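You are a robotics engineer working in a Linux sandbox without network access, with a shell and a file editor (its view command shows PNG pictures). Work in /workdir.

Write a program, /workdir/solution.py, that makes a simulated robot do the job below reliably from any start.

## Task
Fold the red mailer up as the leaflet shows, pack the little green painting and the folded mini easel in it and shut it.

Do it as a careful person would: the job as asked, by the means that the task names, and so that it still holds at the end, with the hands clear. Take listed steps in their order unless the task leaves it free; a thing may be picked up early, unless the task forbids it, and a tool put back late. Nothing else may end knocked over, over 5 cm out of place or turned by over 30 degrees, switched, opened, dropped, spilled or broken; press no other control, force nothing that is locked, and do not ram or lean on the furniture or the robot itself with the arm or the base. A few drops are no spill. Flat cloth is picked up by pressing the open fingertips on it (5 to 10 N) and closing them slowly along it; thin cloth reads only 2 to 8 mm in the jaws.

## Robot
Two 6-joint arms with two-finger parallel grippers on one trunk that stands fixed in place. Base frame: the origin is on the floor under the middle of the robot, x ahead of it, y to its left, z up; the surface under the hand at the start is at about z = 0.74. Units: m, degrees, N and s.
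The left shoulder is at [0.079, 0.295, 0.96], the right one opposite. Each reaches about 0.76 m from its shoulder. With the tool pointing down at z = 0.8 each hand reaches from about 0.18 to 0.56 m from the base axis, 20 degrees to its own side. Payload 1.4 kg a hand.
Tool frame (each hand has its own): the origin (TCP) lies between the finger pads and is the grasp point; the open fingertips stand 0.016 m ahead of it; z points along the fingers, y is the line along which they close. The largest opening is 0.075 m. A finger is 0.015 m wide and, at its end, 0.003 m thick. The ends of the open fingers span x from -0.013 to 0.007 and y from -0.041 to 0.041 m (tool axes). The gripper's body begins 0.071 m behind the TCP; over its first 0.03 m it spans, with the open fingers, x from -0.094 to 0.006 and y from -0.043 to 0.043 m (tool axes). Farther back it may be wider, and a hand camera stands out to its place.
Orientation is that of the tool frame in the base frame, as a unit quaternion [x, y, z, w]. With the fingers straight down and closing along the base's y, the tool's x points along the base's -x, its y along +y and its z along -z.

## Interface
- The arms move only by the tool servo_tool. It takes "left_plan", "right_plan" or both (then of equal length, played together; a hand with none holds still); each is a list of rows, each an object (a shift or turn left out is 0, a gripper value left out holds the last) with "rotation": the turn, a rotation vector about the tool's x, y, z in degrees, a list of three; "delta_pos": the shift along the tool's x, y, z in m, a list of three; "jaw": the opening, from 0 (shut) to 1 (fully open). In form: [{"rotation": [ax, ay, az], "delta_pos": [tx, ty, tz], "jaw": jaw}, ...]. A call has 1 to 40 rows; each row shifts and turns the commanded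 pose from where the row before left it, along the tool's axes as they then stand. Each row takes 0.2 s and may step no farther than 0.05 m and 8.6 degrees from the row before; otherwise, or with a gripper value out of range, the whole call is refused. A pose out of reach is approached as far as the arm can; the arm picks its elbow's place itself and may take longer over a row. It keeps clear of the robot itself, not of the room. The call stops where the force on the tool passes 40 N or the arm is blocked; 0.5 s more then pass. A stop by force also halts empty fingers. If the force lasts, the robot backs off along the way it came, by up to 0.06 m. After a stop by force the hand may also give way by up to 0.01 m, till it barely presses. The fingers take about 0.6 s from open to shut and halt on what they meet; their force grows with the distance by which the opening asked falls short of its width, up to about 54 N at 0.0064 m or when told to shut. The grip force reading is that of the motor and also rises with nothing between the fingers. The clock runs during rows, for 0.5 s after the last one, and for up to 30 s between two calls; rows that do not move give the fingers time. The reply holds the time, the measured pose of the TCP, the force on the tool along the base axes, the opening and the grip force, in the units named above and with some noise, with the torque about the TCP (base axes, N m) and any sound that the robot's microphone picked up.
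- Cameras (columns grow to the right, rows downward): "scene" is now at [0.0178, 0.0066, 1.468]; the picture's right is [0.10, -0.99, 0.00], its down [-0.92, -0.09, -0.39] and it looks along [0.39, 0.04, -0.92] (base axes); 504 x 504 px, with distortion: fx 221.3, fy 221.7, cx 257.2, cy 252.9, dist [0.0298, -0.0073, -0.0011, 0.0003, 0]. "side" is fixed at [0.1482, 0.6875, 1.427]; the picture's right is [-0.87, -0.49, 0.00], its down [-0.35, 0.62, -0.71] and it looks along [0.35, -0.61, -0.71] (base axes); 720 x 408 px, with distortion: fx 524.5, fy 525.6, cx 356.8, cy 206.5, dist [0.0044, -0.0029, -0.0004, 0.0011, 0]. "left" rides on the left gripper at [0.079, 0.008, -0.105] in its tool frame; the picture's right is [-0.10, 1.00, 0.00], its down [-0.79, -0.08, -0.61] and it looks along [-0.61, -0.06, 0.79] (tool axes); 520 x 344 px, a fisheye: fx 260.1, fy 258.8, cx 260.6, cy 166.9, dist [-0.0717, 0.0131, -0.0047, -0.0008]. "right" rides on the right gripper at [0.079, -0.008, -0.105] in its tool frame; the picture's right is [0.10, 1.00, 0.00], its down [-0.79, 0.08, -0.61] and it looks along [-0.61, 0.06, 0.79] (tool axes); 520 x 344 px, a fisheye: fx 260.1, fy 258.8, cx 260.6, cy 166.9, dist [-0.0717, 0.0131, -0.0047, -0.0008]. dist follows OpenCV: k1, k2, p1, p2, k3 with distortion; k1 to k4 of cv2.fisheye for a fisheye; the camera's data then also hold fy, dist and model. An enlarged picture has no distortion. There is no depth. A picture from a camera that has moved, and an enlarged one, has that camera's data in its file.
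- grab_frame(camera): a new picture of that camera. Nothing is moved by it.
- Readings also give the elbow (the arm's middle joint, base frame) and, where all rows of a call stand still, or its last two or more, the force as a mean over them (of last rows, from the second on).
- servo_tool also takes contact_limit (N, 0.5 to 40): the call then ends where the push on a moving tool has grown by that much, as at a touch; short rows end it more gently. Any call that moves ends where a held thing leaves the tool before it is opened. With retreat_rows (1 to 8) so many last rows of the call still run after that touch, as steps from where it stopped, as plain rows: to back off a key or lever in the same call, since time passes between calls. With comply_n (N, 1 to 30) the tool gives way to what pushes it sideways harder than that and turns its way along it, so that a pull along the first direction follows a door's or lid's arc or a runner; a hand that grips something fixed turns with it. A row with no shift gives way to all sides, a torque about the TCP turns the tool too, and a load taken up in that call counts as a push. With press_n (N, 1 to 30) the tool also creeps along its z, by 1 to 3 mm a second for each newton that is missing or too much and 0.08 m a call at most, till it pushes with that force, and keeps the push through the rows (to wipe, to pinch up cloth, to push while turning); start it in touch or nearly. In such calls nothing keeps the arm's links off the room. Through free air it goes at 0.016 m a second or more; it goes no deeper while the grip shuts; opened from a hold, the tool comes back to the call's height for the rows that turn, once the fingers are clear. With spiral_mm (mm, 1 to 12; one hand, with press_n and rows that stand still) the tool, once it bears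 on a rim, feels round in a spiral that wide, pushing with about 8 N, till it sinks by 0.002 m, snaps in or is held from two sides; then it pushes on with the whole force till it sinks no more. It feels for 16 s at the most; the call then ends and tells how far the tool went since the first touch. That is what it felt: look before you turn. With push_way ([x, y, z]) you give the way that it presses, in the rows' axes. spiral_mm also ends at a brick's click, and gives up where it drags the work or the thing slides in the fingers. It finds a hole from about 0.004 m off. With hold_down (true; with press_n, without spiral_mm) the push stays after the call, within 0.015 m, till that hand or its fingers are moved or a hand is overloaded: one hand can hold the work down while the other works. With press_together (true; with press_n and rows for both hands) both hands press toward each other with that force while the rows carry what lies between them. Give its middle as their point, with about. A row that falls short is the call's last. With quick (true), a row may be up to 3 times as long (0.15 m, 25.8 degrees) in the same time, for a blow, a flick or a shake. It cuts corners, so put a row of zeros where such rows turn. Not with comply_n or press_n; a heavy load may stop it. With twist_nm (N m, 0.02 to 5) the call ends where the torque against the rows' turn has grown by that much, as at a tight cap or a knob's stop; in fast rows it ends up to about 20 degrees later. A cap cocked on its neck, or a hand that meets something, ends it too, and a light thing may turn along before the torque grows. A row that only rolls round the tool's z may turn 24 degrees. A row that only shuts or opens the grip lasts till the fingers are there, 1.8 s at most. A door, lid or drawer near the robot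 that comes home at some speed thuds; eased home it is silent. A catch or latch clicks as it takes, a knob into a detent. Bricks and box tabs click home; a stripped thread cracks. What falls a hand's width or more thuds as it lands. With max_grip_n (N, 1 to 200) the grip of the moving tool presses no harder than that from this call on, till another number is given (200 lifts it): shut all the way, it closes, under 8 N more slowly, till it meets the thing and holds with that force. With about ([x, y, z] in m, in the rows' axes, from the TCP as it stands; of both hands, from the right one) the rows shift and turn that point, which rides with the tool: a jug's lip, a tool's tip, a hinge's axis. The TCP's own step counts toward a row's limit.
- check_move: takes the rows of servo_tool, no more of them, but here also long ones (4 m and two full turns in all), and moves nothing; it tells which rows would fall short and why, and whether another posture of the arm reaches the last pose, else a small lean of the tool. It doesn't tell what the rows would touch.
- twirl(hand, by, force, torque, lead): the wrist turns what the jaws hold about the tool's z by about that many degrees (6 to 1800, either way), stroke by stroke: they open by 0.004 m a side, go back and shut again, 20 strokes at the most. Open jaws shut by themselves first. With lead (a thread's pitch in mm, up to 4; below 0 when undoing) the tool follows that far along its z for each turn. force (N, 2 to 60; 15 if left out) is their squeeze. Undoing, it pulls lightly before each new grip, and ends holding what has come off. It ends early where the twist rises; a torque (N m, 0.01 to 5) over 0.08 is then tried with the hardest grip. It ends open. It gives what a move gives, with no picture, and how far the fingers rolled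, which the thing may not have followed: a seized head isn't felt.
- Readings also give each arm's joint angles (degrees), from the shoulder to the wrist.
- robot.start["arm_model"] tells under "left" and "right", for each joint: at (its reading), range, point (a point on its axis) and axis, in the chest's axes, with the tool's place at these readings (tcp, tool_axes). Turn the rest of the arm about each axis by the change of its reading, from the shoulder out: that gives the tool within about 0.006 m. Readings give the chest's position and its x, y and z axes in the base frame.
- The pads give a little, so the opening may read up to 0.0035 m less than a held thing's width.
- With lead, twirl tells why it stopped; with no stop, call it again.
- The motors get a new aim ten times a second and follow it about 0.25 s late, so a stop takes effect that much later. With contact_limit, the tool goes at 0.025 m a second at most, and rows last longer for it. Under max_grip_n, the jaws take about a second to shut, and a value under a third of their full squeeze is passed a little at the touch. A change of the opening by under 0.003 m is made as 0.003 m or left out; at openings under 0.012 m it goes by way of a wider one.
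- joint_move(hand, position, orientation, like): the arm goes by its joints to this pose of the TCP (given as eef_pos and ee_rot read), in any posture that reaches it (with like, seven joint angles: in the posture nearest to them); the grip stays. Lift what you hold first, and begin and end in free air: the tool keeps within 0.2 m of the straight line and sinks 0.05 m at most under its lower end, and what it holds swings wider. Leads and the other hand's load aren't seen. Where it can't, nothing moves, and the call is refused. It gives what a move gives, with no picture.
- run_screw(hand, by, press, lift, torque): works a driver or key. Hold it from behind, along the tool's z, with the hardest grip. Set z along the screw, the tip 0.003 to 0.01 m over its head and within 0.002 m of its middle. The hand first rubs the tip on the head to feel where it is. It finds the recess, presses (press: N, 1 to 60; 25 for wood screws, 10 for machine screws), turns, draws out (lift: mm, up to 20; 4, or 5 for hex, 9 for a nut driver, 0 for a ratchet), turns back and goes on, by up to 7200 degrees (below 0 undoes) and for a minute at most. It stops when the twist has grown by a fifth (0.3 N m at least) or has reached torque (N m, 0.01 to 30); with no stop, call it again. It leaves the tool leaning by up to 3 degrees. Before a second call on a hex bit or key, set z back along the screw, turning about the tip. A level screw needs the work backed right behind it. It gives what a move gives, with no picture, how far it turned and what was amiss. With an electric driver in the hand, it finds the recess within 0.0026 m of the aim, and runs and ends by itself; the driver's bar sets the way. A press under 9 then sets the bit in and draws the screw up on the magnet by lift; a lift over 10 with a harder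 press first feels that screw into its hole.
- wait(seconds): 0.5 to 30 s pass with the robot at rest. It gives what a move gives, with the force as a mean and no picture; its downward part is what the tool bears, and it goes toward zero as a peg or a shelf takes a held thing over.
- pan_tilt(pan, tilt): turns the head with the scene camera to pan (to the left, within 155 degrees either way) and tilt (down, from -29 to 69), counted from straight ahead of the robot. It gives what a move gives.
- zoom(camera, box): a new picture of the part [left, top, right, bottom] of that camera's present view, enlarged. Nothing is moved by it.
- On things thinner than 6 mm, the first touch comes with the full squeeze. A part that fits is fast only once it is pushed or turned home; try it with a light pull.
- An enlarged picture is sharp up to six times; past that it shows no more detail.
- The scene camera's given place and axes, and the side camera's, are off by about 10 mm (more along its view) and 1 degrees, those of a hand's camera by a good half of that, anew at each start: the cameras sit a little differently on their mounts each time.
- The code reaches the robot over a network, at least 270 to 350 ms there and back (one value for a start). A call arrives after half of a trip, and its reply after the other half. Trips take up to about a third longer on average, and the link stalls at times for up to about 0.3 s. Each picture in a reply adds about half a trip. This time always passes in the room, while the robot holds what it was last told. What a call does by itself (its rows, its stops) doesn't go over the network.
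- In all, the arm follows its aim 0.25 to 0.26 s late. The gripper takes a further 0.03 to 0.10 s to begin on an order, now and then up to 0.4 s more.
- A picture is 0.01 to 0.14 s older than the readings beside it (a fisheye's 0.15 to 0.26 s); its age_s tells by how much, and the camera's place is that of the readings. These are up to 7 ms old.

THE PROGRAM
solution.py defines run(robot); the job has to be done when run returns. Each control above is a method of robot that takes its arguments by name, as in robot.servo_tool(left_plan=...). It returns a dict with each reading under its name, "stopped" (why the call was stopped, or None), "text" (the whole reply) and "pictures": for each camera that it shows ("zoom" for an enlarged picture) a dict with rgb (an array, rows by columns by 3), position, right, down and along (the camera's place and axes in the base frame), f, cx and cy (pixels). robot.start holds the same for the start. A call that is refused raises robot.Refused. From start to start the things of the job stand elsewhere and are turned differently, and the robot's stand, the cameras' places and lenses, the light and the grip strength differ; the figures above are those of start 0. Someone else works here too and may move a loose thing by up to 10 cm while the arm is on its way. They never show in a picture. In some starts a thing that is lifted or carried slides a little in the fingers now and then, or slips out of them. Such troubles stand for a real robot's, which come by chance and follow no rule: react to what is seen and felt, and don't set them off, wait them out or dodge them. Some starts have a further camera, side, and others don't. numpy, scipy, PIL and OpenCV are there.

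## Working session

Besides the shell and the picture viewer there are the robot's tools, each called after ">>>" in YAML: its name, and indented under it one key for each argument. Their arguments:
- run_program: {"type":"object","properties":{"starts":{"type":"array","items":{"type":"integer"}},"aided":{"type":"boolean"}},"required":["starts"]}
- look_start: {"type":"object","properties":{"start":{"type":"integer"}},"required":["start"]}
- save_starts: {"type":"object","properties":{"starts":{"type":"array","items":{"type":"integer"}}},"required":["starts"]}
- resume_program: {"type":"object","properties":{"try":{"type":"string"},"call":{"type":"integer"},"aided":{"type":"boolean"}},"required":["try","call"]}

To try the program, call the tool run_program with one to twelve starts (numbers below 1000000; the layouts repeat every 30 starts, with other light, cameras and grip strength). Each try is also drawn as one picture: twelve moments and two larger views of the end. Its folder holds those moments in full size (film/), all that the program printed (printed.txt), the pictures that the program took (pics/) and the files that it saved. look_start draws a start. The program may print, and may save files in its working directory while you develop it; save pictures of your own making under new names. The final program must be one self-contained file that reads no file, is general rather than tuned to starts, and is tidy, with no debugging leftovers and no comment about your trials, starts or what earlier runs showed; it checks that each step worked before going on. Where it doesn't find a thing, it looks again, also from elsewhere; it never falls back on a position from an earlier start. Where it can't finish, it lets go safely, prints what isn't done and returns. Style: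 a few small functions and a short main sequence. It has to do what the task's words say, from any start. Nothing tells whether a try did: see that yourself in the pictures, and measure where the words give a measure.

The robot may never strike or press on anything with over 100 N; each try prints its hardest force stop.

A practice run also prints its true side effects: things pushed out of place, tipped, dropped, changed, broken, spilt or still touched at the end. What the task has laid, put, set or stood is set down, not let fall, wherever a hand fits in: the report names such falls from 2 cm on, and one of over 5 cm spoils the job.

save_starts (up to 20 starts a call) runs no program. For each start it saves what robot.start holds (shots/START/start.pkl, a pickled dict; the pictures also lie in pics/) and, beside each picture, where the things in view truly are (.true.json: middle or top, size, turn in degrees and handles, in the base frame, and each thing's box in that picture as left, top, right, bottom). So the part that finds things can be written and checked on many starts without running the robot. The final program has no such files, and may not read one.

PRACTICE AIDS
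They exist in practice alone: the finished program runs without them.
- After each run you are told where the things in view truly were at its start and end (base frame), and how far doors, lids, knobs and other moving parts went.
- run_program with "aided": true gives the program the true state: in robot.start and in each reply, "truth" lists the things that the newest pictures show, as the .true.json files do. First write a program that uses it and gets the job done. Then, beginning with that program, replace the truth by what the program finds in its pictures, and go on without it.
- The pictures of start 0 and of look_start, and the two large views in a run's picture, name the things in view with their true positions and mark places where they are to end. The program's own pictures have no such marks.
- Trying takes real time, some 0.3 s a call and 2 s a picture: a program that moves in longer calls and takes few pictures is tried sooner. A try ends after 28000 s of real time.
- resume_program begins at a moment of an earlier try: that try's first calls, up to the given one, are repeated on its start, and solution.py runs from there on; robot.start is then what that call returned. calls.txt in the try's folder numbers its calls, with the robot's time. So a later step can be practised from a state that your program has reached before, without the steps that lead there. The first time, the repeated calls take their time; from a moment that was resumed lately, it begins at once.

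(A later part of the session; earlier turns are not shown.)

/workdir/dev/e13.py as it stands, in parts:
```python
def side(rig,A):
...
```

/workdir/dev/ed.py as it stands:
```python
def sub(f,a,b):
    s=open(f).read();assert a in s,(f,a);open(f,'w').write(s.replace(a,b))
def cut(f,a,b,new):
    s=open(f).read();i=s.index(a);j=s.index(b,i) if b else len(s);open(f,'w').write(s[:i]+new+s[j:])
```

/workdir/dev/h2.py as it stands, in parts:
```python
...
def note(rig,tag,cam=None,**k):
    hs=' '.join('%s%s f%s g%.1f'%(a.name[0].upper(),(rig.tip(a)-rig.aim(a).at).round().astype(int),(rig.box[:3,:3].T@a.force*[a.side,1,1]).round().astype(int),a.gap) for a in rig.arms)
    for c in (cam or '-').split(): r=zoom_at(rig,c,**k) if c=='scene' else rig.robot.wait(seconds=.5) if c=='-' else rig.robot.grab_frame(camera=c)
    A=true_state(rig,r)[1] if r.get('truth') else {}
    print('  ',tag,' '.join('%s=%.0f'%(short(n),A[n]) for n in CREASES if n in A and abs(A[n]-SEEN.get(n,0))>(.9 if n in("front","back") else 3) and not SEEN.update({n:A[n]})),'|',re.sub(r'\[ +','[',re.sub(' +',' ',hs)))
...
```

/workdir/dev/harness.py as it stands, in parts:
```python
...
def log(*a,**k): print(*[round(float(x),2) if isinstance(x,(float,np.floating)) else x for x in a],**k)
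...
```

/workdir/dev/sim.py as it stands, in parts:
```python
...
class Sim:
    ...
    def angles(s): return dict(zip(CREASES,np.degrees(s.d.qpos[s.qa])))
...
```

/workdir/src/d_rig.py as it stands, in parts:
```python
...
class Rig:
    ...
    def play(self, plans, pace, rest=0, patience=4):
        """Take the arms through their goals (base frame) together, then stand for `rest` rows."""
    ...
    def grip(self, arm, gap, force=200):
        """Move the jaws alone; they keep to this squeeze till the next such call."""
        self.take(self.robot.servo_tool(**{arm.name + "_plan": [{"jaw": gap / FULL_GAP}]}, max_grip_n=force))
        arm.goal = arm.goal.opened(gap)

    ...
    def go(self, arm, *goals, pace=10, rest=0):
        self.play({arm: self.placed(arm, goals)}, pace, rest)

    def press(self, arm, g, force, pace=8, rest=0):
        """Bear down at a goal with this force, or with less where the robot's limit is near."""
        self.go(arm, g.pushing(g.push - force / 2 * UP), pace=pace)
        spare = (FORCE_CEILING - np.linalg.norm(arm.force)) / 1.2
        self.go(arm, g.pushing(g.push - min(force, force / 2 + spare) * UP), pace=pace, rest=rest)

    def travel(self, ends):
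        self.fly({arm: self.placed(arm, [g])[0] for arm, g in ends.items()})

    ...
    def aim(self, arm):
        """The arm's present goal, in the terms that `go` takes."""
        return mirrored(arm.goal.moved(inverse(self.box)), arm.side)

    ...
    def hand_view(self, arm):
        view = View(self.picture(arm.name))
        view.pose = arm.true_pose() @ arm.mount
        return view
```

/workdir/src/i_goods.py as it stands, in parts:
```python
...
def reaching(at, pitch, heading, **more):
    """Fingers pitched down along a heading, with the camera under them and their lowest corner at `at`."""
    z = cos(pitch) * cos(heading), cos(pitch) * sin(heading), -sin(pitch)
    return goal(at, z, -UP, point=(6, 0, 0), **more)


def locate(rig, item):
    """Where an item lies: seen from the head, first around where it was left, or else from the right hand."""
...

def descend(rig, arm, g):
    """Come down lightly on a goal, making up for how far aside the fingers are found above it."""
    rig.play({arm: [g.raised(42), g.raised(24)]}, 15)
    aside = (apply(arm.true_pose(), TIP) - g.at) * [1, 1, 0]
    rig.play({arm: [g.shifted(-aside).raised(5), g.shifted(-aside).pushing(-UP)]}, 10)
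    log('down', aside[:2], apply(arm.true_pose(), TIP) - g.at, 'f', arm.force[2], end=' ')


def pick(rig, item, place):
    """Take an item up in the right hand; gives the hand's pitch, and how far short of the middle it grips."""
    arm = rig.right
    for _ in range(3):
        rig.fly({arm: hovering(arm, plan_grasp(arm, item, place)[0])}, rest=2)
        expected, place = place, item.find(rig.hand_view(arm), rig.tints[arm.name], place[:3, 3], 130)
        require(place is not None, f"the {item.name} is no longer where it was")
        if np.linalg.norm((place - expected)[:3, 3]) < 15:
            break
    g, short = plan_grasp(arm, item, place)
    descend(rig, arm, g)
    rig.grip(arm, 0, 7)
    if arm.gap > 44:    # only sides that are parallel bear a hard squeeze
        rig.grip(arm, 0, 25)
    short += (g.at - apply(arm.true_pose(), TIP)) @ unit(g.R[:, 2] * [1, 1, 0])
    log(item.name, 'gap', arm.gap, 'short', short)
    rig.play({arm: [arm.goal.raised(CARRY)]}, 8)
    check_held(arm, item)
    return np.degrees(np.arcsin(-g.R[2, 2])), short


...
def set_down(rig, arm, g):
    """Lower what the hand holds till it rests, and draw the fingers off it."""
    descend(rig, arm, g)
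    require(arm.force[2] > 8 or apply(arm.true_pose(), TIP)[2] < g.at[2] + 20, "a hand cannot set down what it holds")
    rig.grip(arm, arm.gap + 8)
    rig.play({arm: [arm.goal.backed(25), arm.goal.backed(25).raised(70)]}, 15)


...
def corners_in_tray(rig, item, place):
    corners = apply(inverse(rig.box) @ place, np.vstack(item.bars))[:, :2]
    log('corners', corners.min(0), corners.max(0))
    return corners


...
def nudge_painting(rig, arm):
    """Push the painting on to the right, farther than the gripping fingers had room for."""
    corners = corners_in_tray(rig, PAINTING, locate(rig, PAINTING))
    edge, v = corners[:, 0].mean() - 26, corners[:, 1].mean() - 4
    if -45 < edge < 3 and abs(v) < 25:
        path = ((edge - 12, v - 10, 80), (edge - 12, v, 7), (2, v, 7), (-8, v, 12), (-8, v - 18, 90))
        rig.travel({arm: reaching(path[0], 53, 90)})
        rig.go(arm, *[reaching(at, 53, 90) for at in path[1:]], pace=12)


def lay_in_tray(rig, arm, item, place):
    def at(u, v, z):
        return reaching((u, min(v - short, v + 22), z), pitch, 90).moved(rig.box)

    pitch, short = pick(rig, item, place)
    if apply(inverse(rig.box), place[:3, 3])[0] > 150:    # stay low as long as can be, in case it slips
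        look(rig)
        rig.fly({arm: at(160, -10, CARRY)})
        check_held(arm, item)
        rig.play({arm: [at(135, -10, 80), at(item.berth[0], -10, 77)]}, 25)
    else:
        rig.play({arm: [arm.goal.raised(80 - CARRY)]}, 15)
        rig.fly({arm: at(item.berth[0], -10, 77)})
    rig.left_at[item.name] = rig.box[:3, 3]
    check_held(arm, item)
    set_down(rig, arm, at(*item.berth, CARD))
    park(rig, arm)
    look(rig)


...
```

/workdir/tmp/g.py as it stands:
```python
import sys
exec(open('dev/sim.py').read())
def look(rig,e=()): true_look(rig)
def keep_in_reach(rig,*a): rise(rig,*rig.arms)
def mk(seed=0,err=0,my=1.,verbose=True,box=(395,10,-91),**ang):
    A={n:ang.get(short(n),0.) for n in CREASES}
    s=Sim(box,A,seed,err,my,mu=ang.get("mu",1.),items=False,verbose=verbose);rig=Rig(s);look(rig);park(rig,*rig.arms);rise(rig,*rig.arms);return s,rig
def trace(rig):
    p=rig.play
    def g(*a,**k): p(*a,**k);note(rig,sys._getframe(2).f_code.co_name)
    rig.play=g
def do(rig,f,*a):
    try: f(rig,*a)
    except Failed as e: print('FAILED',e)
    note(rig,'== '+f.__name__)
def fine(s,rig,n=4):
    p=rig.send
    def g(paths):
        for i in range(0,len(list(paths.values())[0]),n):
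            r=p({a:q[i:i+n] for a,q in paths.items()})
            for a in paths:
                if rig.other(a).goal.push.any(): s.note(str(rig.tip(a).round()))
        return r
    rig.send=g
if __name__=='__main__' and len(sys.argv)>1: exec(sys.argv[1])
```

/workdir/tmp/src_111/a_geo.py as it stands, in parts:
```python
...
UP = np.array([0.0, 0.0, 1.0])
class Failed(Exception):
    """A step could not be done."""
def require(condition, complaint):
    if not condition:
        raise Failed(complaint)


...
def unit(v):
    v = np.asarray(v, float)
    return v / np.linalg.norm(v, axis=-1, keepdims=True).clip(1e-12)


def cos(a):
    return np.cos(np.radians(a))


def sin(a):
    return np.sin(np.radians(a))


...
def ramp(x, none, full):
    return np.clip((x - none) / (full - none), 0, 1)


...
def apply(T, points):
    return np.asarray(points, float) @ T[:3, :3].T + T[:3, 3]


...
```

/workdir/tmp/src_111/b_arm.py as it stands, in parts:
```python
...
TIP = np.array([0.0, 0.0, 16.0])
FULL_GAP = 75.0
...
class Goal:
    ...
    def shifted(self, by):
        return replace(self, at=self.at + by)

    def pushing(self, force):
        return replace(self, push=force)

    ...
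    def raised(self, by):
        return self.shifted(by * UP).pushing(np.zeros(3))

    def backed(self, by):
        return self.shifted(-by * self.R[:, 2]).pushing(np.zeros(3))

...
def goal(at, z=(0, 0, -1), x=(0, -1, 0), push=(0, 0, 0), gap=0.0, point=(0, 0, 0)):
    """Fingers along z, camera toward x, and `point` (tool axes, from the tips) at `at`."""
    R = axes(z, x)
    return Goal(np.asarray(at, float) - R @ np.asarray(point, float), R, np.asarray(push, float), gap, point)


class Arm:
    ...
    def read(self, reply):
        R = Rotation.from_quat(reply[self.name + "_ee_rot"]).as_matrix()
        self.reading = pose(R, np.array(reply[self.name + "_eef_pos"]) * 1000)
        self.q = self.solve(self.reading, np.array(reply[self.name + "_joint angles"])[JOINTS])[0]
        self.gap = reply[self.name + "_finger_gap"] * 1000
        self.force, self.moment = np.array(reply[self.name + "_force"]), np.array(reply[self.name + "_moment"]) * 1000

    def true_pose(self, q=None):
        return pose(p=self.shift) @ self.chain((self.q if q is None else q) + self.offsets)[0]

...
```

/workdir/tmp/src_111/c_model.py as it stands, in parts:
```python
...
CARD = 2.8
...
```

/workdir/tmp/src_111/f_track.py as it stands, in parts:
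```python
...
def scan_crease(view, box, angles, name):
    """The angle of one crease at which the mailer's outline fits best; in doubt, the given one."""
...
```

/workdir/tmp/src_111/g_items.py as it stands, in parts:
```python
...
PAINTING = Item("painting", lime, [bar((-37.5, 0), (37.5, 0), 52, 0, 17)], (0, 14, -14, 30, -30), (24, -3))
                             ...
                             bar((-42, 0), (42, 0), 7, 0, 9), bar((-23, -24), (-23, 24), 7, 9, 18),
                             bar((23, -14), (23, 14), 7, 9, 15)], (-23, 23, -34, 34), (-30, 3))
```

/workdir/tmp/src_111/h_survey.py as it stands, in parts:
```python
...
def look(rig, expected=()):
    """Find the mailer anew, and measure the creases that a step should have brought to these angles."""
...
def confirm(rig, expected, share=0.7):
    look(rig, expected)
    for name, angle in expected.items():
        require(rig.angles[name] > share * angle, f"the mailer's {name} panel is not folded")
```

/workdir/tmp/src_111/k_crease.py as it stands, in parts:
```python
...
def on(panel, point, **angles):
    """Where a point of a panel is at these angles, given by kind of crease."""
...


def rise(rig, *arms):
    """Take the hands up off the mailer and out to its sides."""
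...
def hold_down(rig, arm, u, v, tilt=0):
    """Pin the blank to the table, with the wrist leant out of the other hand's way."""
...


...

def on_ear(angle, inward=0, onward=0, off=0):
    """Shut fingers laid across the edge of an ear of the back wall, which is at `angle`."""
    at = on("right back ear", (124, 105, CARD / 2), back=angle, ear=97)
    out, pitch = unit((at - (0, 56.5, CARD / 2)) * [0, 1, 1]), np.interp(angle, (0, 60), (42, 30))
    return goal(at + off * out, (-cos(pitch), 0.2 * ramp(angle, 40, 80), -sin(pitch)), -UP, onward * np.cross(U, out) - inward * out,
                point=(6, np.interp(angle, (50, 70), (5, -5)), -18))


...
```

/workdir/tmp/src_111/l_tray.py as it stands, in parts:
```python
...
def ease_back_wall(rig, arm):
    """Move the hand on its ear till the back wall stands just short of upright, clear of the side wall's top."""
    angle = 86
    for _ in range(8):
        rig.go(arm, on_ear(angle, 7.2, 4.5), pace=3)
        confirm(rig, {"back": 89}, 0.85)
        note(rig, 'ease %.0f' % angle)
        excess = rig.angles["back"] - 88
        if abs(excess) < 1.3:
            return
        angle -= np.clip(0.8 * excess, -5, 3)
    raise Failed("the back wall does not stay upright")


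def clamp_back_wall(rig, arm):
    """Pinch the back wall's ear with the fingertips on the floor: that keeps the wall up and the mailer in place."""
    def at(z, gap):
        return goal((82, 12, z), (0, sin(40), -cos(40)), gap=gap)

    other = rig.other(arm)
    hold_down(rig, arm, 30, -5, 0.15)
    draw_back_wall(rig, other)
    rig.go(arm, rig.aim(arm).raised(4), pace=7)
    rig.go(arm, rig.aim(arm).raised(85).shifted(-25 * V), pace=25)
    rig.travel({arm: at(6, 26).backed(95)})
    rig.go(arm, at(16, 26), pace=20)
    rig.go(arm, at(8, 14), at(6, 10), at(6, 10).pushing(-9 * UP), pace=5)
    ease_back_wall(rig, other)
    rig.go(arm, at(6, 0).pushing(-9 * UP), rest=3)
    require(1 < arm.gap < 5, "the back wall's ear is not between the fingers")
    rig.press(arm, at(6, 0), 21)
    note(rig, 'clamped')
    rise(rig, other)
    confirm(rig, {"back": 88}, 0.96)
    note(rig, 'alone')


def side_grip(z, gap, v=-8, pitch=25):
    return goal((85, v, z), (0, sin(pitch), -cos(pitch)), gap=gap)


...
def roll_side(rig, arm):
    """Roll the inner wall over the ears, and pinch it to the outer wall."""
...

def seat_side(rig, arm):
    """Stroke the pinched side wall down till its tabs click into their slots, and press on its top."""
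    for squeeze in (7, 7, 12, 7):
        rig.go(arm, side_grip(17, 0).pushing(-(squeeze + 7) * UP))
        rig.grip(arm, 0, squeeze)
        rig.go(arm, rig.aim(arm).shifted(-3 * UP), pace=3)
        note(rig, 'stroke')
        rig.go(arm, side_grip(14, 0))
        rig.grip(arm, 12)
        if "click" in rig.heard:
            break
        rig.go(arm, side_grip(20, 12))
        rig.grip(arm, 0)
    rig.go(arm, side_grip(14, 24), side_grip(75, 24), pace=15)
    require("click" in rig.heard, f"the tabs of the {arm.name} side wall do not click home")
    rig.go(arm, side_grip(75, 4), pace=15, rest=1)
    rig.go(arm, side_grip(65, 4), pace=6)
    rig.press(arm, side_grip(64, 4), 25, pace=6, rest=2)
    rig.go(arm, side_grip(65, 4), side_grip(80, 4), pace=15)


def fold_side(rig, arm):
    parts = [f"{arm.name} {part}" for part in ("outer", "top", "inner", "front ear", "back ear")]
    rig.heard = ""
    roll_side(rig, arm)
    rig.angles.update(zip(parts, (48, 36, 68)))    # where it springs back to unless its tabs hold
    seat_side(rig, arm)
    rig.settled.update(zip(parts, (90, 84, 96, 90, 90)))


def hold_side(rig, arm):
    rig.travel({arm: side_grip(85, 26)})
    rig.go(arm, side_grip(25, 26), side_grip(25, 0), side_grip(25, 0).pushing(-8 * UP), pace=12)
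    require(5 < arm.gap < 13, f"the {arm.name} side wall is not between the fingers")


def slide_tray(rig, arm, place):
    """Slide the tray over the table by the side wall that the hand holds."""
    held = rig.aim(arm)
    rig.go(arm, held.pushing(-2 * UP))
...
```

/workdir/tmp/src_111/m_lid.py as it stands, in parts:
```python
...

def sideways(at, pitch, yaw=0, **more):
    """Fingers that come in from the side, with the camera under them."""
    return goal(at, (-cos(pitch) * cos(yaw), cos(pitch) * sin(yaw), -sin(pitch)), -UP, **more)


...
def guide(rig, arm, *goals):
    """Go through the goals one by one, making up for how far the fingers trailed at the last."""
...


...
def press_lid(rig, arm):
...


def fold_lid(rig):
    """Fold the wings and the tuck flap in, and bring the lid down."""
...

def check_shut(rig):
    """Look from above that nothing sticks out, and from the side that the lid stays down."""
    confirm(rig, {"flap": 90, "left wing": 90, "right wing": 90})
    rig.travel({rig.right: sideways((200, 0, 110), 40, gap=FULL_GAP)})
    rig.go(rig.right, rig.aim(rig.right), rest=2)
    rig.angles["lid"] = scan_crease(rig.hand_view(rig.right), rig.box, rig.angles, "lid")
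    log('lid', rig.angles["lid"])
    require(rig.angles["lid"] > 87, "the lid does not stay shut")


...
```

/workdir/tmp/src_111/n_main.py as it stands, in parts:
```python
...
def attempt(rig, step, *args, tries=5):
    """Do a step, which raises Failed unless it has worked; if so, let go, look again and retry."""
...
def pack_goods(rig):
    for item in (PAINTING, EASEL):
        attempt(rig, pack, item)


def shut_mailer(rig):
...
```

```bash
cd /workdir && cat > tmp/e.py <<'EOF'
exec(open('dev/ed.py').read())
f='src/k_crease.py'
s=open(f).read()
s=s[:s.index('def on_ear(')]+'''def ear_grip(angle, onward=0, gap=0):
    """Fingertips on an ear of the back wall, which is at `angle`."""
    at = on("right back ear", (123, 82, CARD / 2), back=angle, ear=92)
    out, pitch = unit((at - (0, 56.5, CARD / 2)) * [0, 1, 1]), np.interp(angle, (0, 80), (15, 37))
    return goal(at, (0, sin(pitch), -cos(pitch)), push=onward * (np.cross(U, out) - 0.3 * out), gap=gap)


def draw_back_wall(rig, arm):
    """Stand the back wall up by its ear, gripped lightly enough to swivel, and keep it so."""
    first = rig.angles["back"]
    rig.travel({arm: ear_grip(first, gap=40).raised(70)})
    rig.go(arm, ear_grip(first, gap=40), pace=20)
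    rig.grip(arm, 0, 18)
    require(1 < arm.gap < 5, "the back wall's ear is not between the fingers")
    note(rig, 'gripped')
    rig.go(arm, *[ear_grip(a, 9 * ramp(a, first - 5, first + 20)) for a in np.linspace(first, 95, 11)])
    note(rig, 'drawn')
    require(1 < arm.gap < 5, "the back wall's ear has slipped from the fingers")
'''
open(f,'w').write(s)
f='src/l_tray.py'
sub(f,'''        rig.go(arm, on_ear(angle, 7.2, 4.5), pace=3)''','''        rig.go(arm, ear_grip(angle, 6.5), pace=3)''')
sub(f,'''    hold_down(rig, arm, 30, -5, 0.15)''','''    hold_down(rig, arm, 20, -3, 0.15)''')
sub(f,'''    note(rig, 'clamped')
    rise(rig, other)
''','''    note(rig, 'clamped')
    rig.go(other, ear_grip(88), pace=5)
    rig.grip(other, 16)
    rig.go(other, rig.aim(other).backed(70), pace=20)
''')
sub(f,'''def side_grip(z''','''def lean_front(rig, arm, reach):
    """Push the top of the front wall a little outward, clear of the side wall's top."""
    def at(v, z=48):
        return goal((35, v, z), (-0.3, -0.1, -1), U)

    rig.go(arm, rig.aim(arm).raised(120 - rig.aim(arm).at[2]), pace=25)
    rig.travel({arm: at(-35, 120)})
    rig.go(arm, at(-35), pace=20)
    guide(rig, arm, at(-44), at(-50), at(-reach))
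    note(rig, 'leant')
    rig.go(arm, at(-40), at(-35, 120), pace=20)


def side_grip(z''')
cut(f,'def seat_side','def hold_side','''def seat_side(rig, arm):
    """Stroke the pinched side wall down; tells whether its tabs have clicked into their slots."""
    for squeeze in (7, 7, 12):
        rig.go(arm, side_grip(17, 0).pushing(-(squeeze + 7) * UP))
        rig.grip(arm, 0, squeeze)
        rig.go(arm, rig.aim(arm).shifted(-3 * UP), pace=3)
        note(rig, 'stroke')
        rig.go(arm, side_grip(14, 0))
        rig.grip(arm, 12)
        if "click" in rig.heard:
            break
        rig.go(arm, side_grip(20, 12))
        rig.grip(arm, 0)
    rig.go(arm, side_grip(14, 24), side_grip(75, 24), pace=15)
    return "click" in rig.heard


def press_side(rig, arm):
    rig.go(arm, side_grip(75, 4), pace=15, rest=1)
    rig.go(arm, side_grip(65, 4), pace=6)
    rig.press(arm, side_grip(64, 4), 25, pace=6, rest=2)
    rig.go(arm, side_grip(65, 4), side_grip(80, 4), pace=15)


def fold_side(rig, arm):
    parts = [f"{arm.name} {part}" for part in ("outer", "top", "inner", "front ear", "back ear")]
    for reach in (56, 58, 60):
        if arm is rig.right:
            lean_front(rig, arm, reach)
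        rig.heard = ""
        roll_side(rig, arm)
        rig.angles.update(zip(parts, (48, 36, 68)))    # where it springs back to unless its tabs hold
        if seat_side(rig, arm):
            rig.settled.update(zip(parts, (90, 84, 96, 90, 90)))
            return press_side(rig, arm)
    raise Failed(f"the tabs of the {arm.name} side wall do not click home")


''')
f='src/i_goods.py'
cut(f,'def descend','def pick','''def descend(rig, arm, g):
    """Come down on a goal, making up for how far aside the fingers are found above it; gives the height at which they rest."""
    rig.play({arm: [g.raised(42), g.raised(24)]}, 15)
    g, idle = g.shifted((g.at - apply(arm.true_pose(), TIP)) * [1, 1, 0]), arm.force[2]
    for height in (14, 9, 5, 2, -0.5):
        rig.play({arm: [g.raised(height)]}, 10)
        log('%.0f' % (arm.force[2] - idle), end=' ')
        if arm.force[2] > idle + 9:
            break
    log('down', apply(arm.true_pose(), TIP) - g.at, end=' ')
    return apply(arm.true_pose(), TIP)[2] - g.at[2]


''')
sub(f,'''    descend(rig, arm, g)
    rig.grip(arm, 0, 7)''','''    require(descend(rig, arm, g) < 7, f"the fingers do not get down beside the {item.name}")
    rig.grip(arm, 0, 7)''')
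sub(f,'''    require(arm.force[2] > 8 or apply(arm.true_pose(), TIP)[2] < g.at[2] + 20, "a hand cannot set down what it holds")
    rig.grip(arm, arm.gap + 8)''','''    rig.grip(arm, arm.gap + 6)''')
sub(f,'''    if -45 < edge < 3 and''','''    if -45 < edge < 1.5 and''')
sub(f,'''(2, v, 7), (-8, v, 12), (-8, v - 18, 90)''','''(0.5, v, 7), (-8, v, 12), (-8, v - 18, 90)''')
sub(f,'''def lay_in_tray''','''def draw_in_painting(rig, arm):
    """Draw the painting back under the fingertips, if laying the easel has pushed it toward the side wall."""
    for _ in range(3):
        corners = corners_in_tray(rig, PAINTING, locate(rig, PAINTING))
        (u, v), excess = corners.mean(0), corners[:, 0].max() - 59
        if excess < 3.5:
            return
        spots = [reaching((u + 10 - share * excess, max(v, -10), CARD + 17), 53, 90, push=-4 * UP) for share in (0, 0.5, 1, 1)]
        rig.travel({arm: spots[0].backed(30).raised(60)})
        rig.go(arm, spots[0].raised(5), pace=15)
        guide(rig, arm, *spots)
        rig.go(arm, spots[-1].raised(5), spots[-1].backed(30).raised(60), pace=12)


def lay_in_tray''')
sub('src/g_items.py','(-30, 3))','(-33, 3))')
f='src/m_lid.py'
sub(f,'''def sideways(''','''TUCKED = {"flap": 90, "left wing": 90, "right wing": 90}


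def sideways(''')
s=open(f).read()
s=s[:s.index('def check_shut(')]+'''def sight_lid(rig):
    """The angle of a lid that is nearly down, as seen from the side."""
    rig.travel({rig.right: sideways((200, 0, 110), 40, gap=FULL_GAP)})
    rig.go(rig.right, rig.aim(rig.right), rest=2)
    angle = scan_crease(rig.hand_view(rig.right), rig.box, {**rig.angles, **TUCKED, "lid": 90}, "lid")
    log('lid', angle)
    rise(rig, rig.right)
    return angle


def shut_lid(rig):
    rise(rig, *rig.arms)
    look(rig)
    if rig.angles["lid"] > 12 and sight_lid(rig) > 70:
        press_lid(rig, rig.right)
    else:
        fold_lid(rig)
    rig.angles["lid"] = 90
    confirm(rig, TUCKED)
    require(sight_lid(rig) > 87, "the lid does not stay shut")
'''
open(f,'w').write(s)
sub('src/n_main.py','''        attempt(rig, pack, item)
''','''        attempt(rig, pack, item)
    attempt(rig, draw_in_painting, rig.right)
''')
EOF
python3 tmp/e.py && cat dev/ed.py && sed -n '/^def look/,$p' src/h_survey.py && python3 tmp/g.py "s,rig=mk(0,box=(395,-30,-91),front=92,rbe=90,lbe=90,rfe=96,lfe=96,ri=15,li=15); trace(rig); do(rig,clamp_back_wall,rig.left); do(rig,lean_front,rig.right,56); do(rig,push_ears,rig.right)" 2>&1 | cut -c1-220
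```

```text
def sub(f,a,b):
    s=open(f).read();assert a in s,(f,a);open(f,'w').write(s.replace(a,b))
def cut(f,a,b,new):
    s=open(f).read();i=s.index(a);j=s.index(b,i) if b else len(s);open(f,'w').write(s[:i]+new+s[j:])
def look(rig, expected=()):
    """Find the mailer anew, and measure the creases that a step should have brought to these angles."""
    expected = dict(expected)
    angles, near = {**rig.angles, **rig.settled, **expected}, rig.box[:3, 3]
    view = rig.overhead(apply(rig.box, (0, 110, 0)), 265)
    fits = [measure_mailer(view, rig.box, angles, expected, rig.settled)]
    if fits[0][0] < 0.6:
        view = rig.overhead(apply(rig.box, BLANK_MIDDLE), 400)
        box = search_mailer(view, near, angles, yaw_of(rig.box) + np.arange(-72, 73, 4))[0]
        fits.append(measure_mailer(rig.overhead(apply(box, (0, 110, 0)), 265), box, angles, expected, rig.settled))
    share, box, angles = max(fits, key=lambda fit: fit[0])
    require(share > 0.2, "the mailer cannot be made out")
    rig.box, rig.angles = box, angles


def confirm(rig, expected, share=0.7):
    look(rig, expected)
    for name, angle in expected.items():
        require(rig.angles[name] > share * angle, f"the mailer's {name} panel is not folded")
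hold_down: box 395 -30 -0 y-91 t0 front=92 rfe=96 rbe=90 ri=15 lfe=96 lbe=90 li=15 :: 
hold_down: box 395 -30 -0 y-91 t0 front=92 rfe=96 rbe=90 ri=15 lfe=96 lbe=90 li=15 :: L.b0|base=13
press: box 395 -30 -0 y-91 t0 front=92 rfe=96 rbe=90 ri=15 lfe=96 lbe=90 li=15 :: L.a0|base=5 L.b0|base=17
press: box 395 -30 -0 y-91 t0 front=92 rfe=96 rbe=90 ri=15 lfe=96 lbe=90 li=15 :: L.a0|base=7 L.b0|base=18
travel: box 395 -30 -0 y-91 t0 front=92 rfe=96 rbe=90 ri=15 lfe=96 lbe=90 li=15 :: L.a0|base=7 L.b0|base=18
draw_back_wall: box 395 -30 -0 y-91 t0 front=92 rfe=96 rbe=90 ri=15 lfe=96 lbe=90 li=15 :: L.a0|base=7 L.b0|base=18
gripped: box 395 -30 -0 y-91 t0 front=92 rfe=96 rbe=90 ri=15 lfe=96 lbe=90 li=15 :: L.a0|base=7 L.b0|base=19 R.a0|right_back_ear=18 R.b0|right_back_ear=19
draw_back_wall: box 386 -35 -0 y-97 t0 front=92 back=26 rfe=96 rbe=107 ri=15 lfe=96 lbe=90 li=15 :: L.a0|base=15 L.b0|base=26 R.a0|right_back_ear=27 R.b0|right_back_ear=36
drawn: box 386 -35 -0 y-97 t0 front=92 back=26 rfe=96 rbe=107 ri=15 lfe=96 lbe=90 li=15 :: 
FAILED the back wall's ear has slipped from the fingers
== clamp_back_wall: box 386 -35 -0 y-97 t0 front=92 back=26 rfe=96 rbe=107 ri=15 lfe=96 lbe=90 li=15 :: 
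lean_front: box 378 -40 -0 y-110 t0 front=92 back=9 rfe=96 rbe=88 ri=15 lfe=96 lbe=90 lo=5 li=15 :: L.a0|base=52 L.b0|base=64 R.a0|right_back_ear=35 R.b0|right_back_ear=38
travel: box 378 -40 -0 y-110 t0 front=92 back=10 rfe=96 rbe=88 ri=15 lfe=96 lbe=90 lo=5 li=15 :: L.a0|base=14 L.b0|base=22 L.link3|R.b3=11
lean_front: box 378 -40 -0 y-110 t0 front=92 back=10 rfe=96 rbe=88 ri=15 lfe=96 lbe=90 lo=5 li=15 :: !arms=10 L.a0|base=75 L.b0|base=85 L.b3|R.b0=125 L.link3|R.b3=60 L.link4|R.b3=98
guide: box 378 -40 -0 y-110 t0 front=92 back=10 rfe=96 rbe=88 ri=15 lfe=96 lbe=90 lo=5 li=15 :: !arms=8 L.a0|base=70 L.a3|R.b0=4 L.b0|base=80 L.b3|R.b0=77 L.link4|R.b3=56
guide: box 378 -40 -0 y-110 t0 front=92 back=10 rfe=96 rbe=88 ri=15 lfe=96 lbe=90 lo=5 li=15 :: !arms=9 L.a0|base=88 L.a3|R.b0=9 L.b0|base=99 L.b3|R.a0=69 L.b3|R.b0=105 L.link4|R.b3=47
guide: box 378 -40 -0 y-110 t0 front=92 back=10 rfe=96 rbe=88 ri=15 lfe=96 lbe=90 lo=5 li=15 :: !arms=8 L.a0|base=180 L.b0|base=189 L.b3|R.a0=140 L.b3|R.b0=373 L.link4|R.b3=147
leant: box 378 -40 -0 y-110 t0 front=92 back=10 rfe=96 rbe=88 ri=15 lfe=96 lbe=90 lo=5 li=15 :: 
lean_front: box 379 -39 -0 y-110 t0 front=92 back=10 rfe=96 rbe=88 ri=15 lfe=96 lbe=90 lo=5 li=15 :: !arms=9 L.a0|base=64 L.b0|base=82 L.b3|R.b0=108 L.link4|R.b3=36 L.plate|R.b2=24
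== lean_front: box 379 -39 -0 y-110 t0 front=92 back=10 rfe=96 rbe=88 ri=15 lfe=96 lbe=90 lo=5 li=15 :: 
travel: box 379 -39 -0 y-110 t0 front=92 back=10 rfe=96 rbe=88 ri=15 lfe=96 lbe=90 lo=5 li=15 :: L.a0|base=19 L.b0|base=28
push_ears: box 379 -39 -0 y-110 t0 front=92 back=10 rfe=96 rbe=92 ri=15 lfe=96 lbe=90 lo=5 li=15 :: L.a0|base=19 L.b0|base=27
push_ears: box 379 -39 -0 y-110 t0 front=92 back=10 rfe=96 rbe=92 ri=15 lfe=96 lbe=90 lo=5 li=15 :: L.a0|base=20 L.b0|base=28 R.b0|right_back_ear=5
push_ears: box 379 -39 -0 y-110 t0 front=92 back=10 rfe=96 rbe=70 ri=15 lfe=96 lbe=90 lo=5 li=15 :: L.a0|base=19 L.b0|base=28 R.b1|right_back_ear=3
== push_ears: box 379 -39 -0 y-110 t0 front=92 back=10 rfe=96 rbe=70 ri=15 lfe=96 lbe=90 lo=5 li=15 :: 
```

```bash
cd /workdir && sed -i 's/rig.grip(arm, 0, 18)/rig.grip(arm, 0, 24)/' src/k_crease.py && python3 tmp/g.py "s,rig=mk(0,my=.3,mu=2.,box=(395,-30,-91),front=92,rbe=90,lbe=90,rfe=96,lfe=96,ri=15,li=15); trace(rig); do(rig,clamp_back_wall,rig.left); do(rig,lean_front,rig.right,56); do(rig,push_ears,rig.right)" 2>&1 | cut -c1-220; cat tmp/k.py | head -40
```

```text
hold_down: box 395 -30 -0 y-91 t0 front=92 rfe=96 rbe=90 ri=15 lfe=96 lbe=90 li=15 :: 
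hold_down: box 395 -30 -0 y-91 t0 front=92 rfe=96 rbe=90 ri=15 lfe=96 lbe=90 li=15 :: L.a0|base=2 L.b0|base=13
press: box 395 -30 -0 y-91 t0 front=92 rfe=96 rbe=90 ri=15 lfe=96 lbe=90 li=15 :: L.a0|base=5 L.b0|base=17
press: box 395 -30 -0 y-91 t0 front=92 rfe=96 rbe=90 ri=15 lfe=96 lbe=90 li=15 :: L.a0|base=7 L.b0|base=18
travel: box 395 -30 -0 y-91 t0 front=92 rfe=96 rbe=90 ri=15 lfe=96 lbe=90 li=15 :: L.a0|base=7 L.b0|base=18
draw_back_wall: box 395 -30 -0 y-91 t0 front=92 rfe=96 rbe=90 ri=15 lfe=96 lbe=90 li=15 :: L.a0|base=7 L.b0|base=18
gripped: box 395 -30 -0 y-91 t0 front=92 rfe=96 rbe=90 ri=15 lfe=96 lbe=90 li=15 :: L.a0|base=8 L.b0|base=19 R.a0|right_back_ear=24 R.b0|right_back_ear=24
draw_back_wall: box 388 -34 -0 y-96 t0 front=92 back=33 rfe=96 rbe=101 ri=15 lfe=96 lbe=90 li=15 :: L.a0|base=16 L.b0|base=27 R.a0|right_back_ear=37 R.b0|right_back_ear=49
drawn: box 388 -34 -0 y-96 t0 front=92 back=33 rfe=96 rbe=101 ri=15 lfe=96 lbe=90 li=15 :: 
FAILED the back wall's ear has slipped from the fingers
== clamp_back_wall: box 388 -34 -0 y-96 t0 front=92 back=33 rfe=96 rbe=101 ri=15 lfe=96 lbe=90 li=15 :: 
lean_front: box 371 -50 29 y-109 t20 front=92 back=36 rfe=96 rbe=73 ri=15 lfe=96 lbe=90 lo=21 li=15 :: L.a0|base=46 L.b0|base=60 R.a0|right_back_ear=55 R.b0|right_back_ear=48
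travel: box 392 -43 -0 y-95 t0 front=92 back=12 rfe=96 rbe=82 ri=15 lfe=96 lbe=90 lo=12 li=15 :: L.a0|base=40 L.b0|base=57 L.link3|R.b3=7 R.a0|right_back_ear=111 R.b0|right_back_ear=130
lean_front: box 392 -43 -0 y-95 t0 front=92 back=12 rfe=96 rbe=82 ri=15 lfe=96 lbe=90 lo=11 li=15 :: !arms=10 L.a0|base=68 L.b0|base=84 L.b3|R.b0=120 L.link3|R.b3=53
guide: box 393 -43 -0 y-95 t0 front=92 back=12 rfe=96 rbe=82 ri=15 lfe=96 lbe=90 lo=11 li=15 :: !arms=8 L.a0|base=63 L.b0|base=86 L.b3|R.b0=97 L.link3|R.b3=37
guide: box 393 -42 -0 y-95 t0 front=92 back=12 rfe=96 rbe=82 ri=15 lfe=96 lbe=90 lo=11 li=15 :: !arms=9 L.a0|base=80 L.b0|base=108 L.b3|R.b0=152 L.link3|R.b3=50
guide: box 393 -42 -0 y-95 t0 front=92 back=12 rfe=96 rbe=82 ri=15 lfe=96 lbe=90 lo=11 li=15 :: !arms=6 L.a0|base=80 L.b0|base=115 L.b3|R.b0=158 L.link3|R.b3=45
leant: box 393 -42 -0 y-95 t0 front=92 back=12 rfe=96 rbe=82 ri=15 lfe=96 lbe=90 lo=11 li=15 :: 
lean_front: box 393 -42 -0 y-95 t0 front=92 back=12 rfe=96 rbe=82 ri=15 lfe=96 lbe=90 lo=12 li=15 :: !arms=9 L.a0|base=72 L.b0|base=107 L.b3|R.b0=163 L.link3|R.b3=96
== lean_front: box 393 -42 -0 y-95 t0 front=92 back=12 rfe=96 rbe=82 ri=15 lfe=96 lbe=90 lo=12 li=15 :: 
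travel: box 393 -42 -0 y-95 t0 front=92 back=12 rfe=96 rbe=82 ri=15 lfe=96 lbe=90 lo=12 li=15 :: L.a0|base=8 L.b0|base=19
push_ears: box 393 -42 -0 y-95 t0 front=92 back=12 rfe=96 rbe=82 ri=15 lfe=96 lbe=90 lo=12 li=15 :: L.a0|base=8 L.b0|base=19
push_ears: box 393 -42 -0 y-95 t0 front=91 back=12 rfe=140 rbe=82 ri=15 lfe=96 lbe=90 lo=12 li=15 :: L.a0|base=11 L.b0|base=23 R.a0|right_front_ear=3
push_ears: box 393 -42 -0 y-96 t0 front=86 back=12 rfe=74 rbe=67 ri=15 lfe=96 lbe=90 lo=12 li=15 :: L.a0|base=8 L.b0|base=39 R.a0|right_front_ear=7 R.b1|right_back_ear=0
== push_ears: box 393 -42 -0 y-96 t0 front=86 back=12 rfe=74 rbe=67 ri=15 lfe=96 lbe=90 lo=12 li=15 :: 
exec(open('dev/v.py').read())
exec(open('dev/kin.py').read())
require=lambda *a:0;ELBOW,ARMS=42,15
log=note=look=lambda *a,**k:0
scan_crease=Rig.hand_view=lambda *a:90
def confirm(rig,e,*a): rig.angles.update(e)
def keep_in_reach(rig,*a): rise(rig,*rig.arms)
ALL=lambda L,R:[(curl_front,),(stand_front,)]+[(f,a) for f in (fold_front_ear,fold_back_ear,curl_side) for a in (R,L)]+[(fold_first_side,),(fold_first_side,),(fold_second_side,),(fold_second_side,),(fold_lid,),(fold_lid,),(shut_lid,),(shut_lid,),(let_go,)]
FRONT=lambda L,R:ALL(L,R)[:4]
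def check(box,seq=ALL,below=0):
    s=Sim();rig=Rig(s);s.attach(rig);L,R=rig.left,rig.right;rig.box=planar(*box,740)
    park(rig,L,R);rise(rig,L,R)
    for f,*a in seq(L,R):
        s.step=f.__name__+(str(a[1]) if len(a)==2 and type(a[1])==int else '')
        try: f(rig,*a)
        except Failed as e: print(s.step,e);s.attach(rig)
    return s.report(below)
if len(sys.argv)>1:
    for b in eval(sys.argv[1]): print(b,check(b,eval(sys.argv[2]) if len(sys.argv)>2 else ALL))
```

```bash
cd /workdir && grep -n "my\b\|mu\b\|friction\|noslip\|impratio" dev/sim.py | cut -c1-220; python3 tmp/g.py "s,rig=mk(0,my=1.,mu=1.,box=(395,-30,-91),front=92,rbe=90,lbe=90,rfe=96,lfe=96,ri=15,li=15); hold_down(rig,rig.left,20,-3,.15); fine(s,rig,2); do(rig,draw_back_wall,rig.right)" 2>&1 | cut -c1-200 | tail -14
```

```text
16:    def __init__(s,box=(380,0,-90),angles={},seed=0,err=0.,my=1.0,mu=.9,items=True,verbose=True,soft=1.):
27:            bit=2 if h=='left' else 4;c=f'contype="{bit}" conaffinity="{9+6-bit}" priority="1" friction="{mu}" mass="0.02"'
32:                X+=f'<body gravcomp="1"><inertial pos="{S(a.points[i]/1000)}" mass=".2" diaginertia="1e-3 1e-3 1e-3"/><joint name="{h}{i}" pos="{S(a.points[i]/1000)}" axis="{S(a.axes[i])}" damping="{k*.06}" armature="
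46:            x=mesh(n,np.vstack([np.c_[o,np.full(len(o),z)] for z in (.05,CARD-.05)]),'contype="8" conaffinity="9" density="160" friction=".4"',(215,70,60))
54:                X+=f'<body name="{n}" pos="{S(p)} {.74+sz[2]/1000}"><freejoint/>'+mesh(n,cub(-np.array(sz),sz),'contype="8" conaffinity="9" mass=".025" friction=".5"',(150,190,60))+'</body>'
55:        xml=f'''<mujoco><option timestep=".002" integrator="implicitfast" cone="elliptic" impratio="10" noslip_iterations="3"><flag multiccd="enable"/></option><default><geom solref=".004 1" solimp=".99 .999 .001"/></
57:        <worldbody><geom name="table" type="plane" size="1 1 1" pos="0 0 .74" friction=".4"/>{X}</worldbody><actuator>{act}</actuator><equality>{eq}</equality></mujoco>'''
62:        s.My=np.array([LEN[n.split()[-1]]*(1.15 if ' ' in n else 2.) for n in CREASES])*1e-3*my;s.rest=np.array([angles.get(n,0.) for n in CREASES],float);d.qpos[s.qa]=np.radians(s.rest)
[ 84.  82. 110.]: box 395 -30 -0 y-91 t0 front=92 rfe=96 rbe=90 ri=15 lfe=96 lbe=90 li=15 :: L.a0|base=7 L.b0|base=18
[84. 82. 75.]: box 395 -30 -0 y-91 t0 front=92 rfe=96 rbe=90 ri=15 lfe=96 lbe=90 li=15 :: L.a0|base=7 L.b0|base=18
[84. 82. 40.]: box 395 -30 -0 y-91 t0 front=92 rfe=96 rbe=90 ri=15 lfe=96 lbe=90 li=15 :: L.a0|base=7 L.b0|base=18
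gripped: box 395 -30 -0 y-91 t0 front=92 rfe=96 rbe=90 ri=15 lfe=96 lbe=90 li=15 :: L.a0|base=8 L.b0|base=19 R.a0|right_back_ear=24 R.b0|right_back_ear=24
[85. 81. 41.]: box 395 -30 -0 y-91 t0 front=92 rfe=96 rbe=90 ri=15 lfe=96 lbe=90 li=15 :: L.a0|base=10 L.b0|base=21 R.a0|right_back_ear=29 R.b0|right_back_ear=29
[90. 71. 42.]: box 392 -32 -0 y-93 t0 front=92 back=6 rfe=96 rbe=91 ri=15 lfe=96 lbe=90 li=15 :: L.a0|base=12 L.b0|base=22 R.a0|right_back_ear=33 R.b0|right_back_ear=34
[94. 59. 44.]: box 388 -35 -0 y-96 t0 front=92 back=11 rfe=96 rbe=93 ri=15 lfe=96 lbe=90 li=15 :: L.a0|base=13 L.b0|base=22 R.a0|right_back_ear=31 R.b0|right_back_ear=34
[94. 51. 46.]: box 387 -35 -0 y-96 t0 front=92 back=19 rfe=96 rbe=93 ri=15 lfe=96 lbe=90 li=15 :: L.a0|base=12 L.b0|base=22 R.a0|right_back_ear=28 R.b0|right_back_ear=32
[94. 44. 47.]: box 387 -35 -0 y-96 t0 front=92 back=27 rfe=96 rbe=92 ri=15 lfe=96 lbe=90 li=15 :: L.a0|base=13 L.b0|base=22 R.a0|right_back_ear=27 R.b0|right_back_ear=33
[90. 43. 47.]: box 387 -35 -0 y-96 t0 front=92 back=31 rfe=96 rbe=97 ri=15 lfe=96 lbe=90 li=15 :: L.a0|base=10 L.b0|base=20 R.a0|right_back_ear=33 R.b0|right_back_ear=34
[86. 45. 47.]: box 387 -35 -0 y-96 t0 front=92 back=28 rfe=96 rbe=101 ri=15 lfe=96 lbe=90 li=15 :: L.a0|base=9 L.b0|base=19 R.a0|right_back_ear=33 R.b0|right_back_ear=41
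drawn: box 387 -35 -0 y-96 t0 front=92 back=28 rfe=96 rbe=101 ri=15 lfe=96 lbe=90 li=15 :: 
FAILED the back wall's ear has slipped from the fingers
== draw_back_wall: box 387 -35 -0 y-96 t0 front=92 back=28 rfe=96 rbe=101 ri=15 lfe=96 lbe=90 li=15 :: 
```

```bash
cd /workdir && sed -i 's/(123, 82, CARD \/ 2)/(121, 92, CARD \/ 2)/; s/onward \* (np.cross(U, out) - 0.3 \* out)/onward * (np.cross(U, out) - 0.4 * ramp(angle, 45, 0) * out)/; s/rig.grip(arm, 0, 24)/rig.grip(arm, 0, 16)/' src/k_crease.py && python3 tmp/g.py "s,rig=mk(0,my=1.,mu=1.,box=(395,-30,-91),front=92,rbe=90,lbe=90,rfe=96,lfe=96,ri=15,li=15); fine(s,rig,2); do(rig,clamp_back_wall,rig.left)" 2>&1 | cut -c1-200 | sed -n '/gripped/,$p' | head -50; grep -h -A1 drawn runs/111_*/log.txt | grep ease_back | cut -c1-100
```

```text
gripped: box 395 -30 -0 y-91 t0 front=92 rfe=96 rbe=90 ri=15 lfe=96 lbe=90 li=15 :: L.a0|base=7 L.b0|base=18 R.a0|right_back_ear=19 R.b0|right_back_ear=19
[85. 91. 39.]: box 395 -30 -0 y-91 t0 front=92 rfe=96 rbe=90 ri=15 lfe=96 lbe=90 li=15 :: L.a0|base=11 L.b0|base=22 R.a0|right_back_ear=23 R.b0|right_back_ear=23
[90. 80. 42.]: box 392 -32 -0 y-93 t0 front=92 back=8 rfe=96 rbe=91 ri=15 lfe=96 lbe=90 li=15 :: L.a0|base=15 L.b0|base=26 R.a0|right_back_ear=24 R.b0|right_back_ear=26
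[95. 64. 46.]: box 386 -35 -0 y-97 t0 front=92 back=14 rfe=96 rbe=93 ri=15 lfe=96 lbe=90 li=15 :: L.a0|base=12 L.b0|base=22 R.a0|right_back_ear=26 R.b0|right_back_ear=22
[96. 52. 50.]: box 385 -36 -0 y-98 t0 front=92 back=23 rfe=96 rbe=95 ri=15 lfe=96 lbe=90 li=15 :: L.a0|base=13 L.b0|base=21 R.a0|right_back_ear=22 R.b0|right_back_ear=22
[95. 47. 51.]: box 385 -36 -0 y-98 t0 front=92 back=29 rfe=96 rbe=95 ri=15 lfe=96 lbe=90 li=15 :: L.a0|base=13 L.b0|base=22 R.a0|right_back_ear=19 R.b0|right_back_ear=23
[95. 43. 52.]: box 385 -36 -0 y-98 t0 front=92 back=33 rfe=96 rbe=94 ri=15 lfe=96 lbe=90 li=15 :: L.a0|base=13 L.b0|base=22 R.a0|right_back_ear=17 R.b0|right_back_ear=22
[93. 39. 52.]: box 385 -36 -0 y-98 t0 front=92 back=37 rfe=96 rbe=95 ri=15 lfe=96 lbe=90 li=15 :: L.a0|base=13 L.b0|base=22 R.a0|right_back_ear=17 R.b0|right_back_ear=21
[90. 39. 52.]: box 385 -36 -0 y-98 t0 front=92 back=39 rfe=96 rbe=100 ri=15 lfe=96 lbe=90 li=15 :: L.a0|base=10 L.b0|base=19 R.a0|right_back_ear=20 R.b0|right_back_ear=23
[85. 40. 51.]: box 385 -36 -0 y-98 t0 front=92 back=38 rfe=96 rbe=106 ri=15 lfe=96 lbe=90 li=15 :: L.a0|base=9 L.b0|base=19 R.a0|right_back_ear=23 R.b0|right_back_ear=25
drawn: box 385 -36 -0 y-98 t0 front=92 back=38 rfe=96 rbe=106 ri=15 lfe=96 lbe=90 li=15 :: 
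FAILED the back wall's ear has slipped from the fingers
== clamp_back_wall: box 385 -36 -0 y-98 t0 front=92 back=38 rfe=96 rbe=106 ri=15 lfe=96 lbe=90 li=15 :: 
#18 ease_back_wall 1 -0 y-0 * back=84  | g 0 10 f 8 28
#18 ease_back_wall 2 1 y-0  back=87  | g 0 10 f 8 29
#18 ease_back_wall 1 1 y-0  back=27 rbe=82  | g 0 10 f 4 29
#20 ease_back_wall 2 1 y-0    | g 0 10 f 3 29
#22 ease_back_wall 2 1 y-0    | g 0 10 f 4 30
#19 ease_back_wall 1 1 y-0  back=80 rbe=84  | g 0 10 f 6 29
#25 ease_back_wall 1 -11 y-5 * back=39 ri=70  ERR -4 0 y-0 t0 rbe:89/104 back:39/51 | g 0 10 f 15 30
#17 ease_back_wall 1 -5 y-2 * back=87  | g 0 10 f 12 29
#18 ease_back_wall 1 -2 y-1 * back=91  | g 0 10 f 14 29
#19 ease_back_wall 1 1 y-0  back=27 rbe=81  | g 0 10 f 3 29
#21 ease_back_wall 1 1 y-0    | g 0 10 f 3 29
#23 ease_back_wall 0 0 y-0    | g 0 10 f 2 28
#16 ease_back_wall 1 0 y-0  back=86  | g 0 9 f 9 29
#19 ease_back_wall 2 0 y-1 * back=87  | g 0 10 f 9 28
#20 ease_back_wall 1 0 y-0 * back=86 rbe=84  | g 0 10 f 5 29
#25 ease_back_wall 3 -8 y-4 * back=38 rt=51  rt:51/38 back:38/51 | g 0 10 f 14 30
#20 ease_back_wall -1 -1 y-0 * back=89  | g 0 10 f 12 28
```

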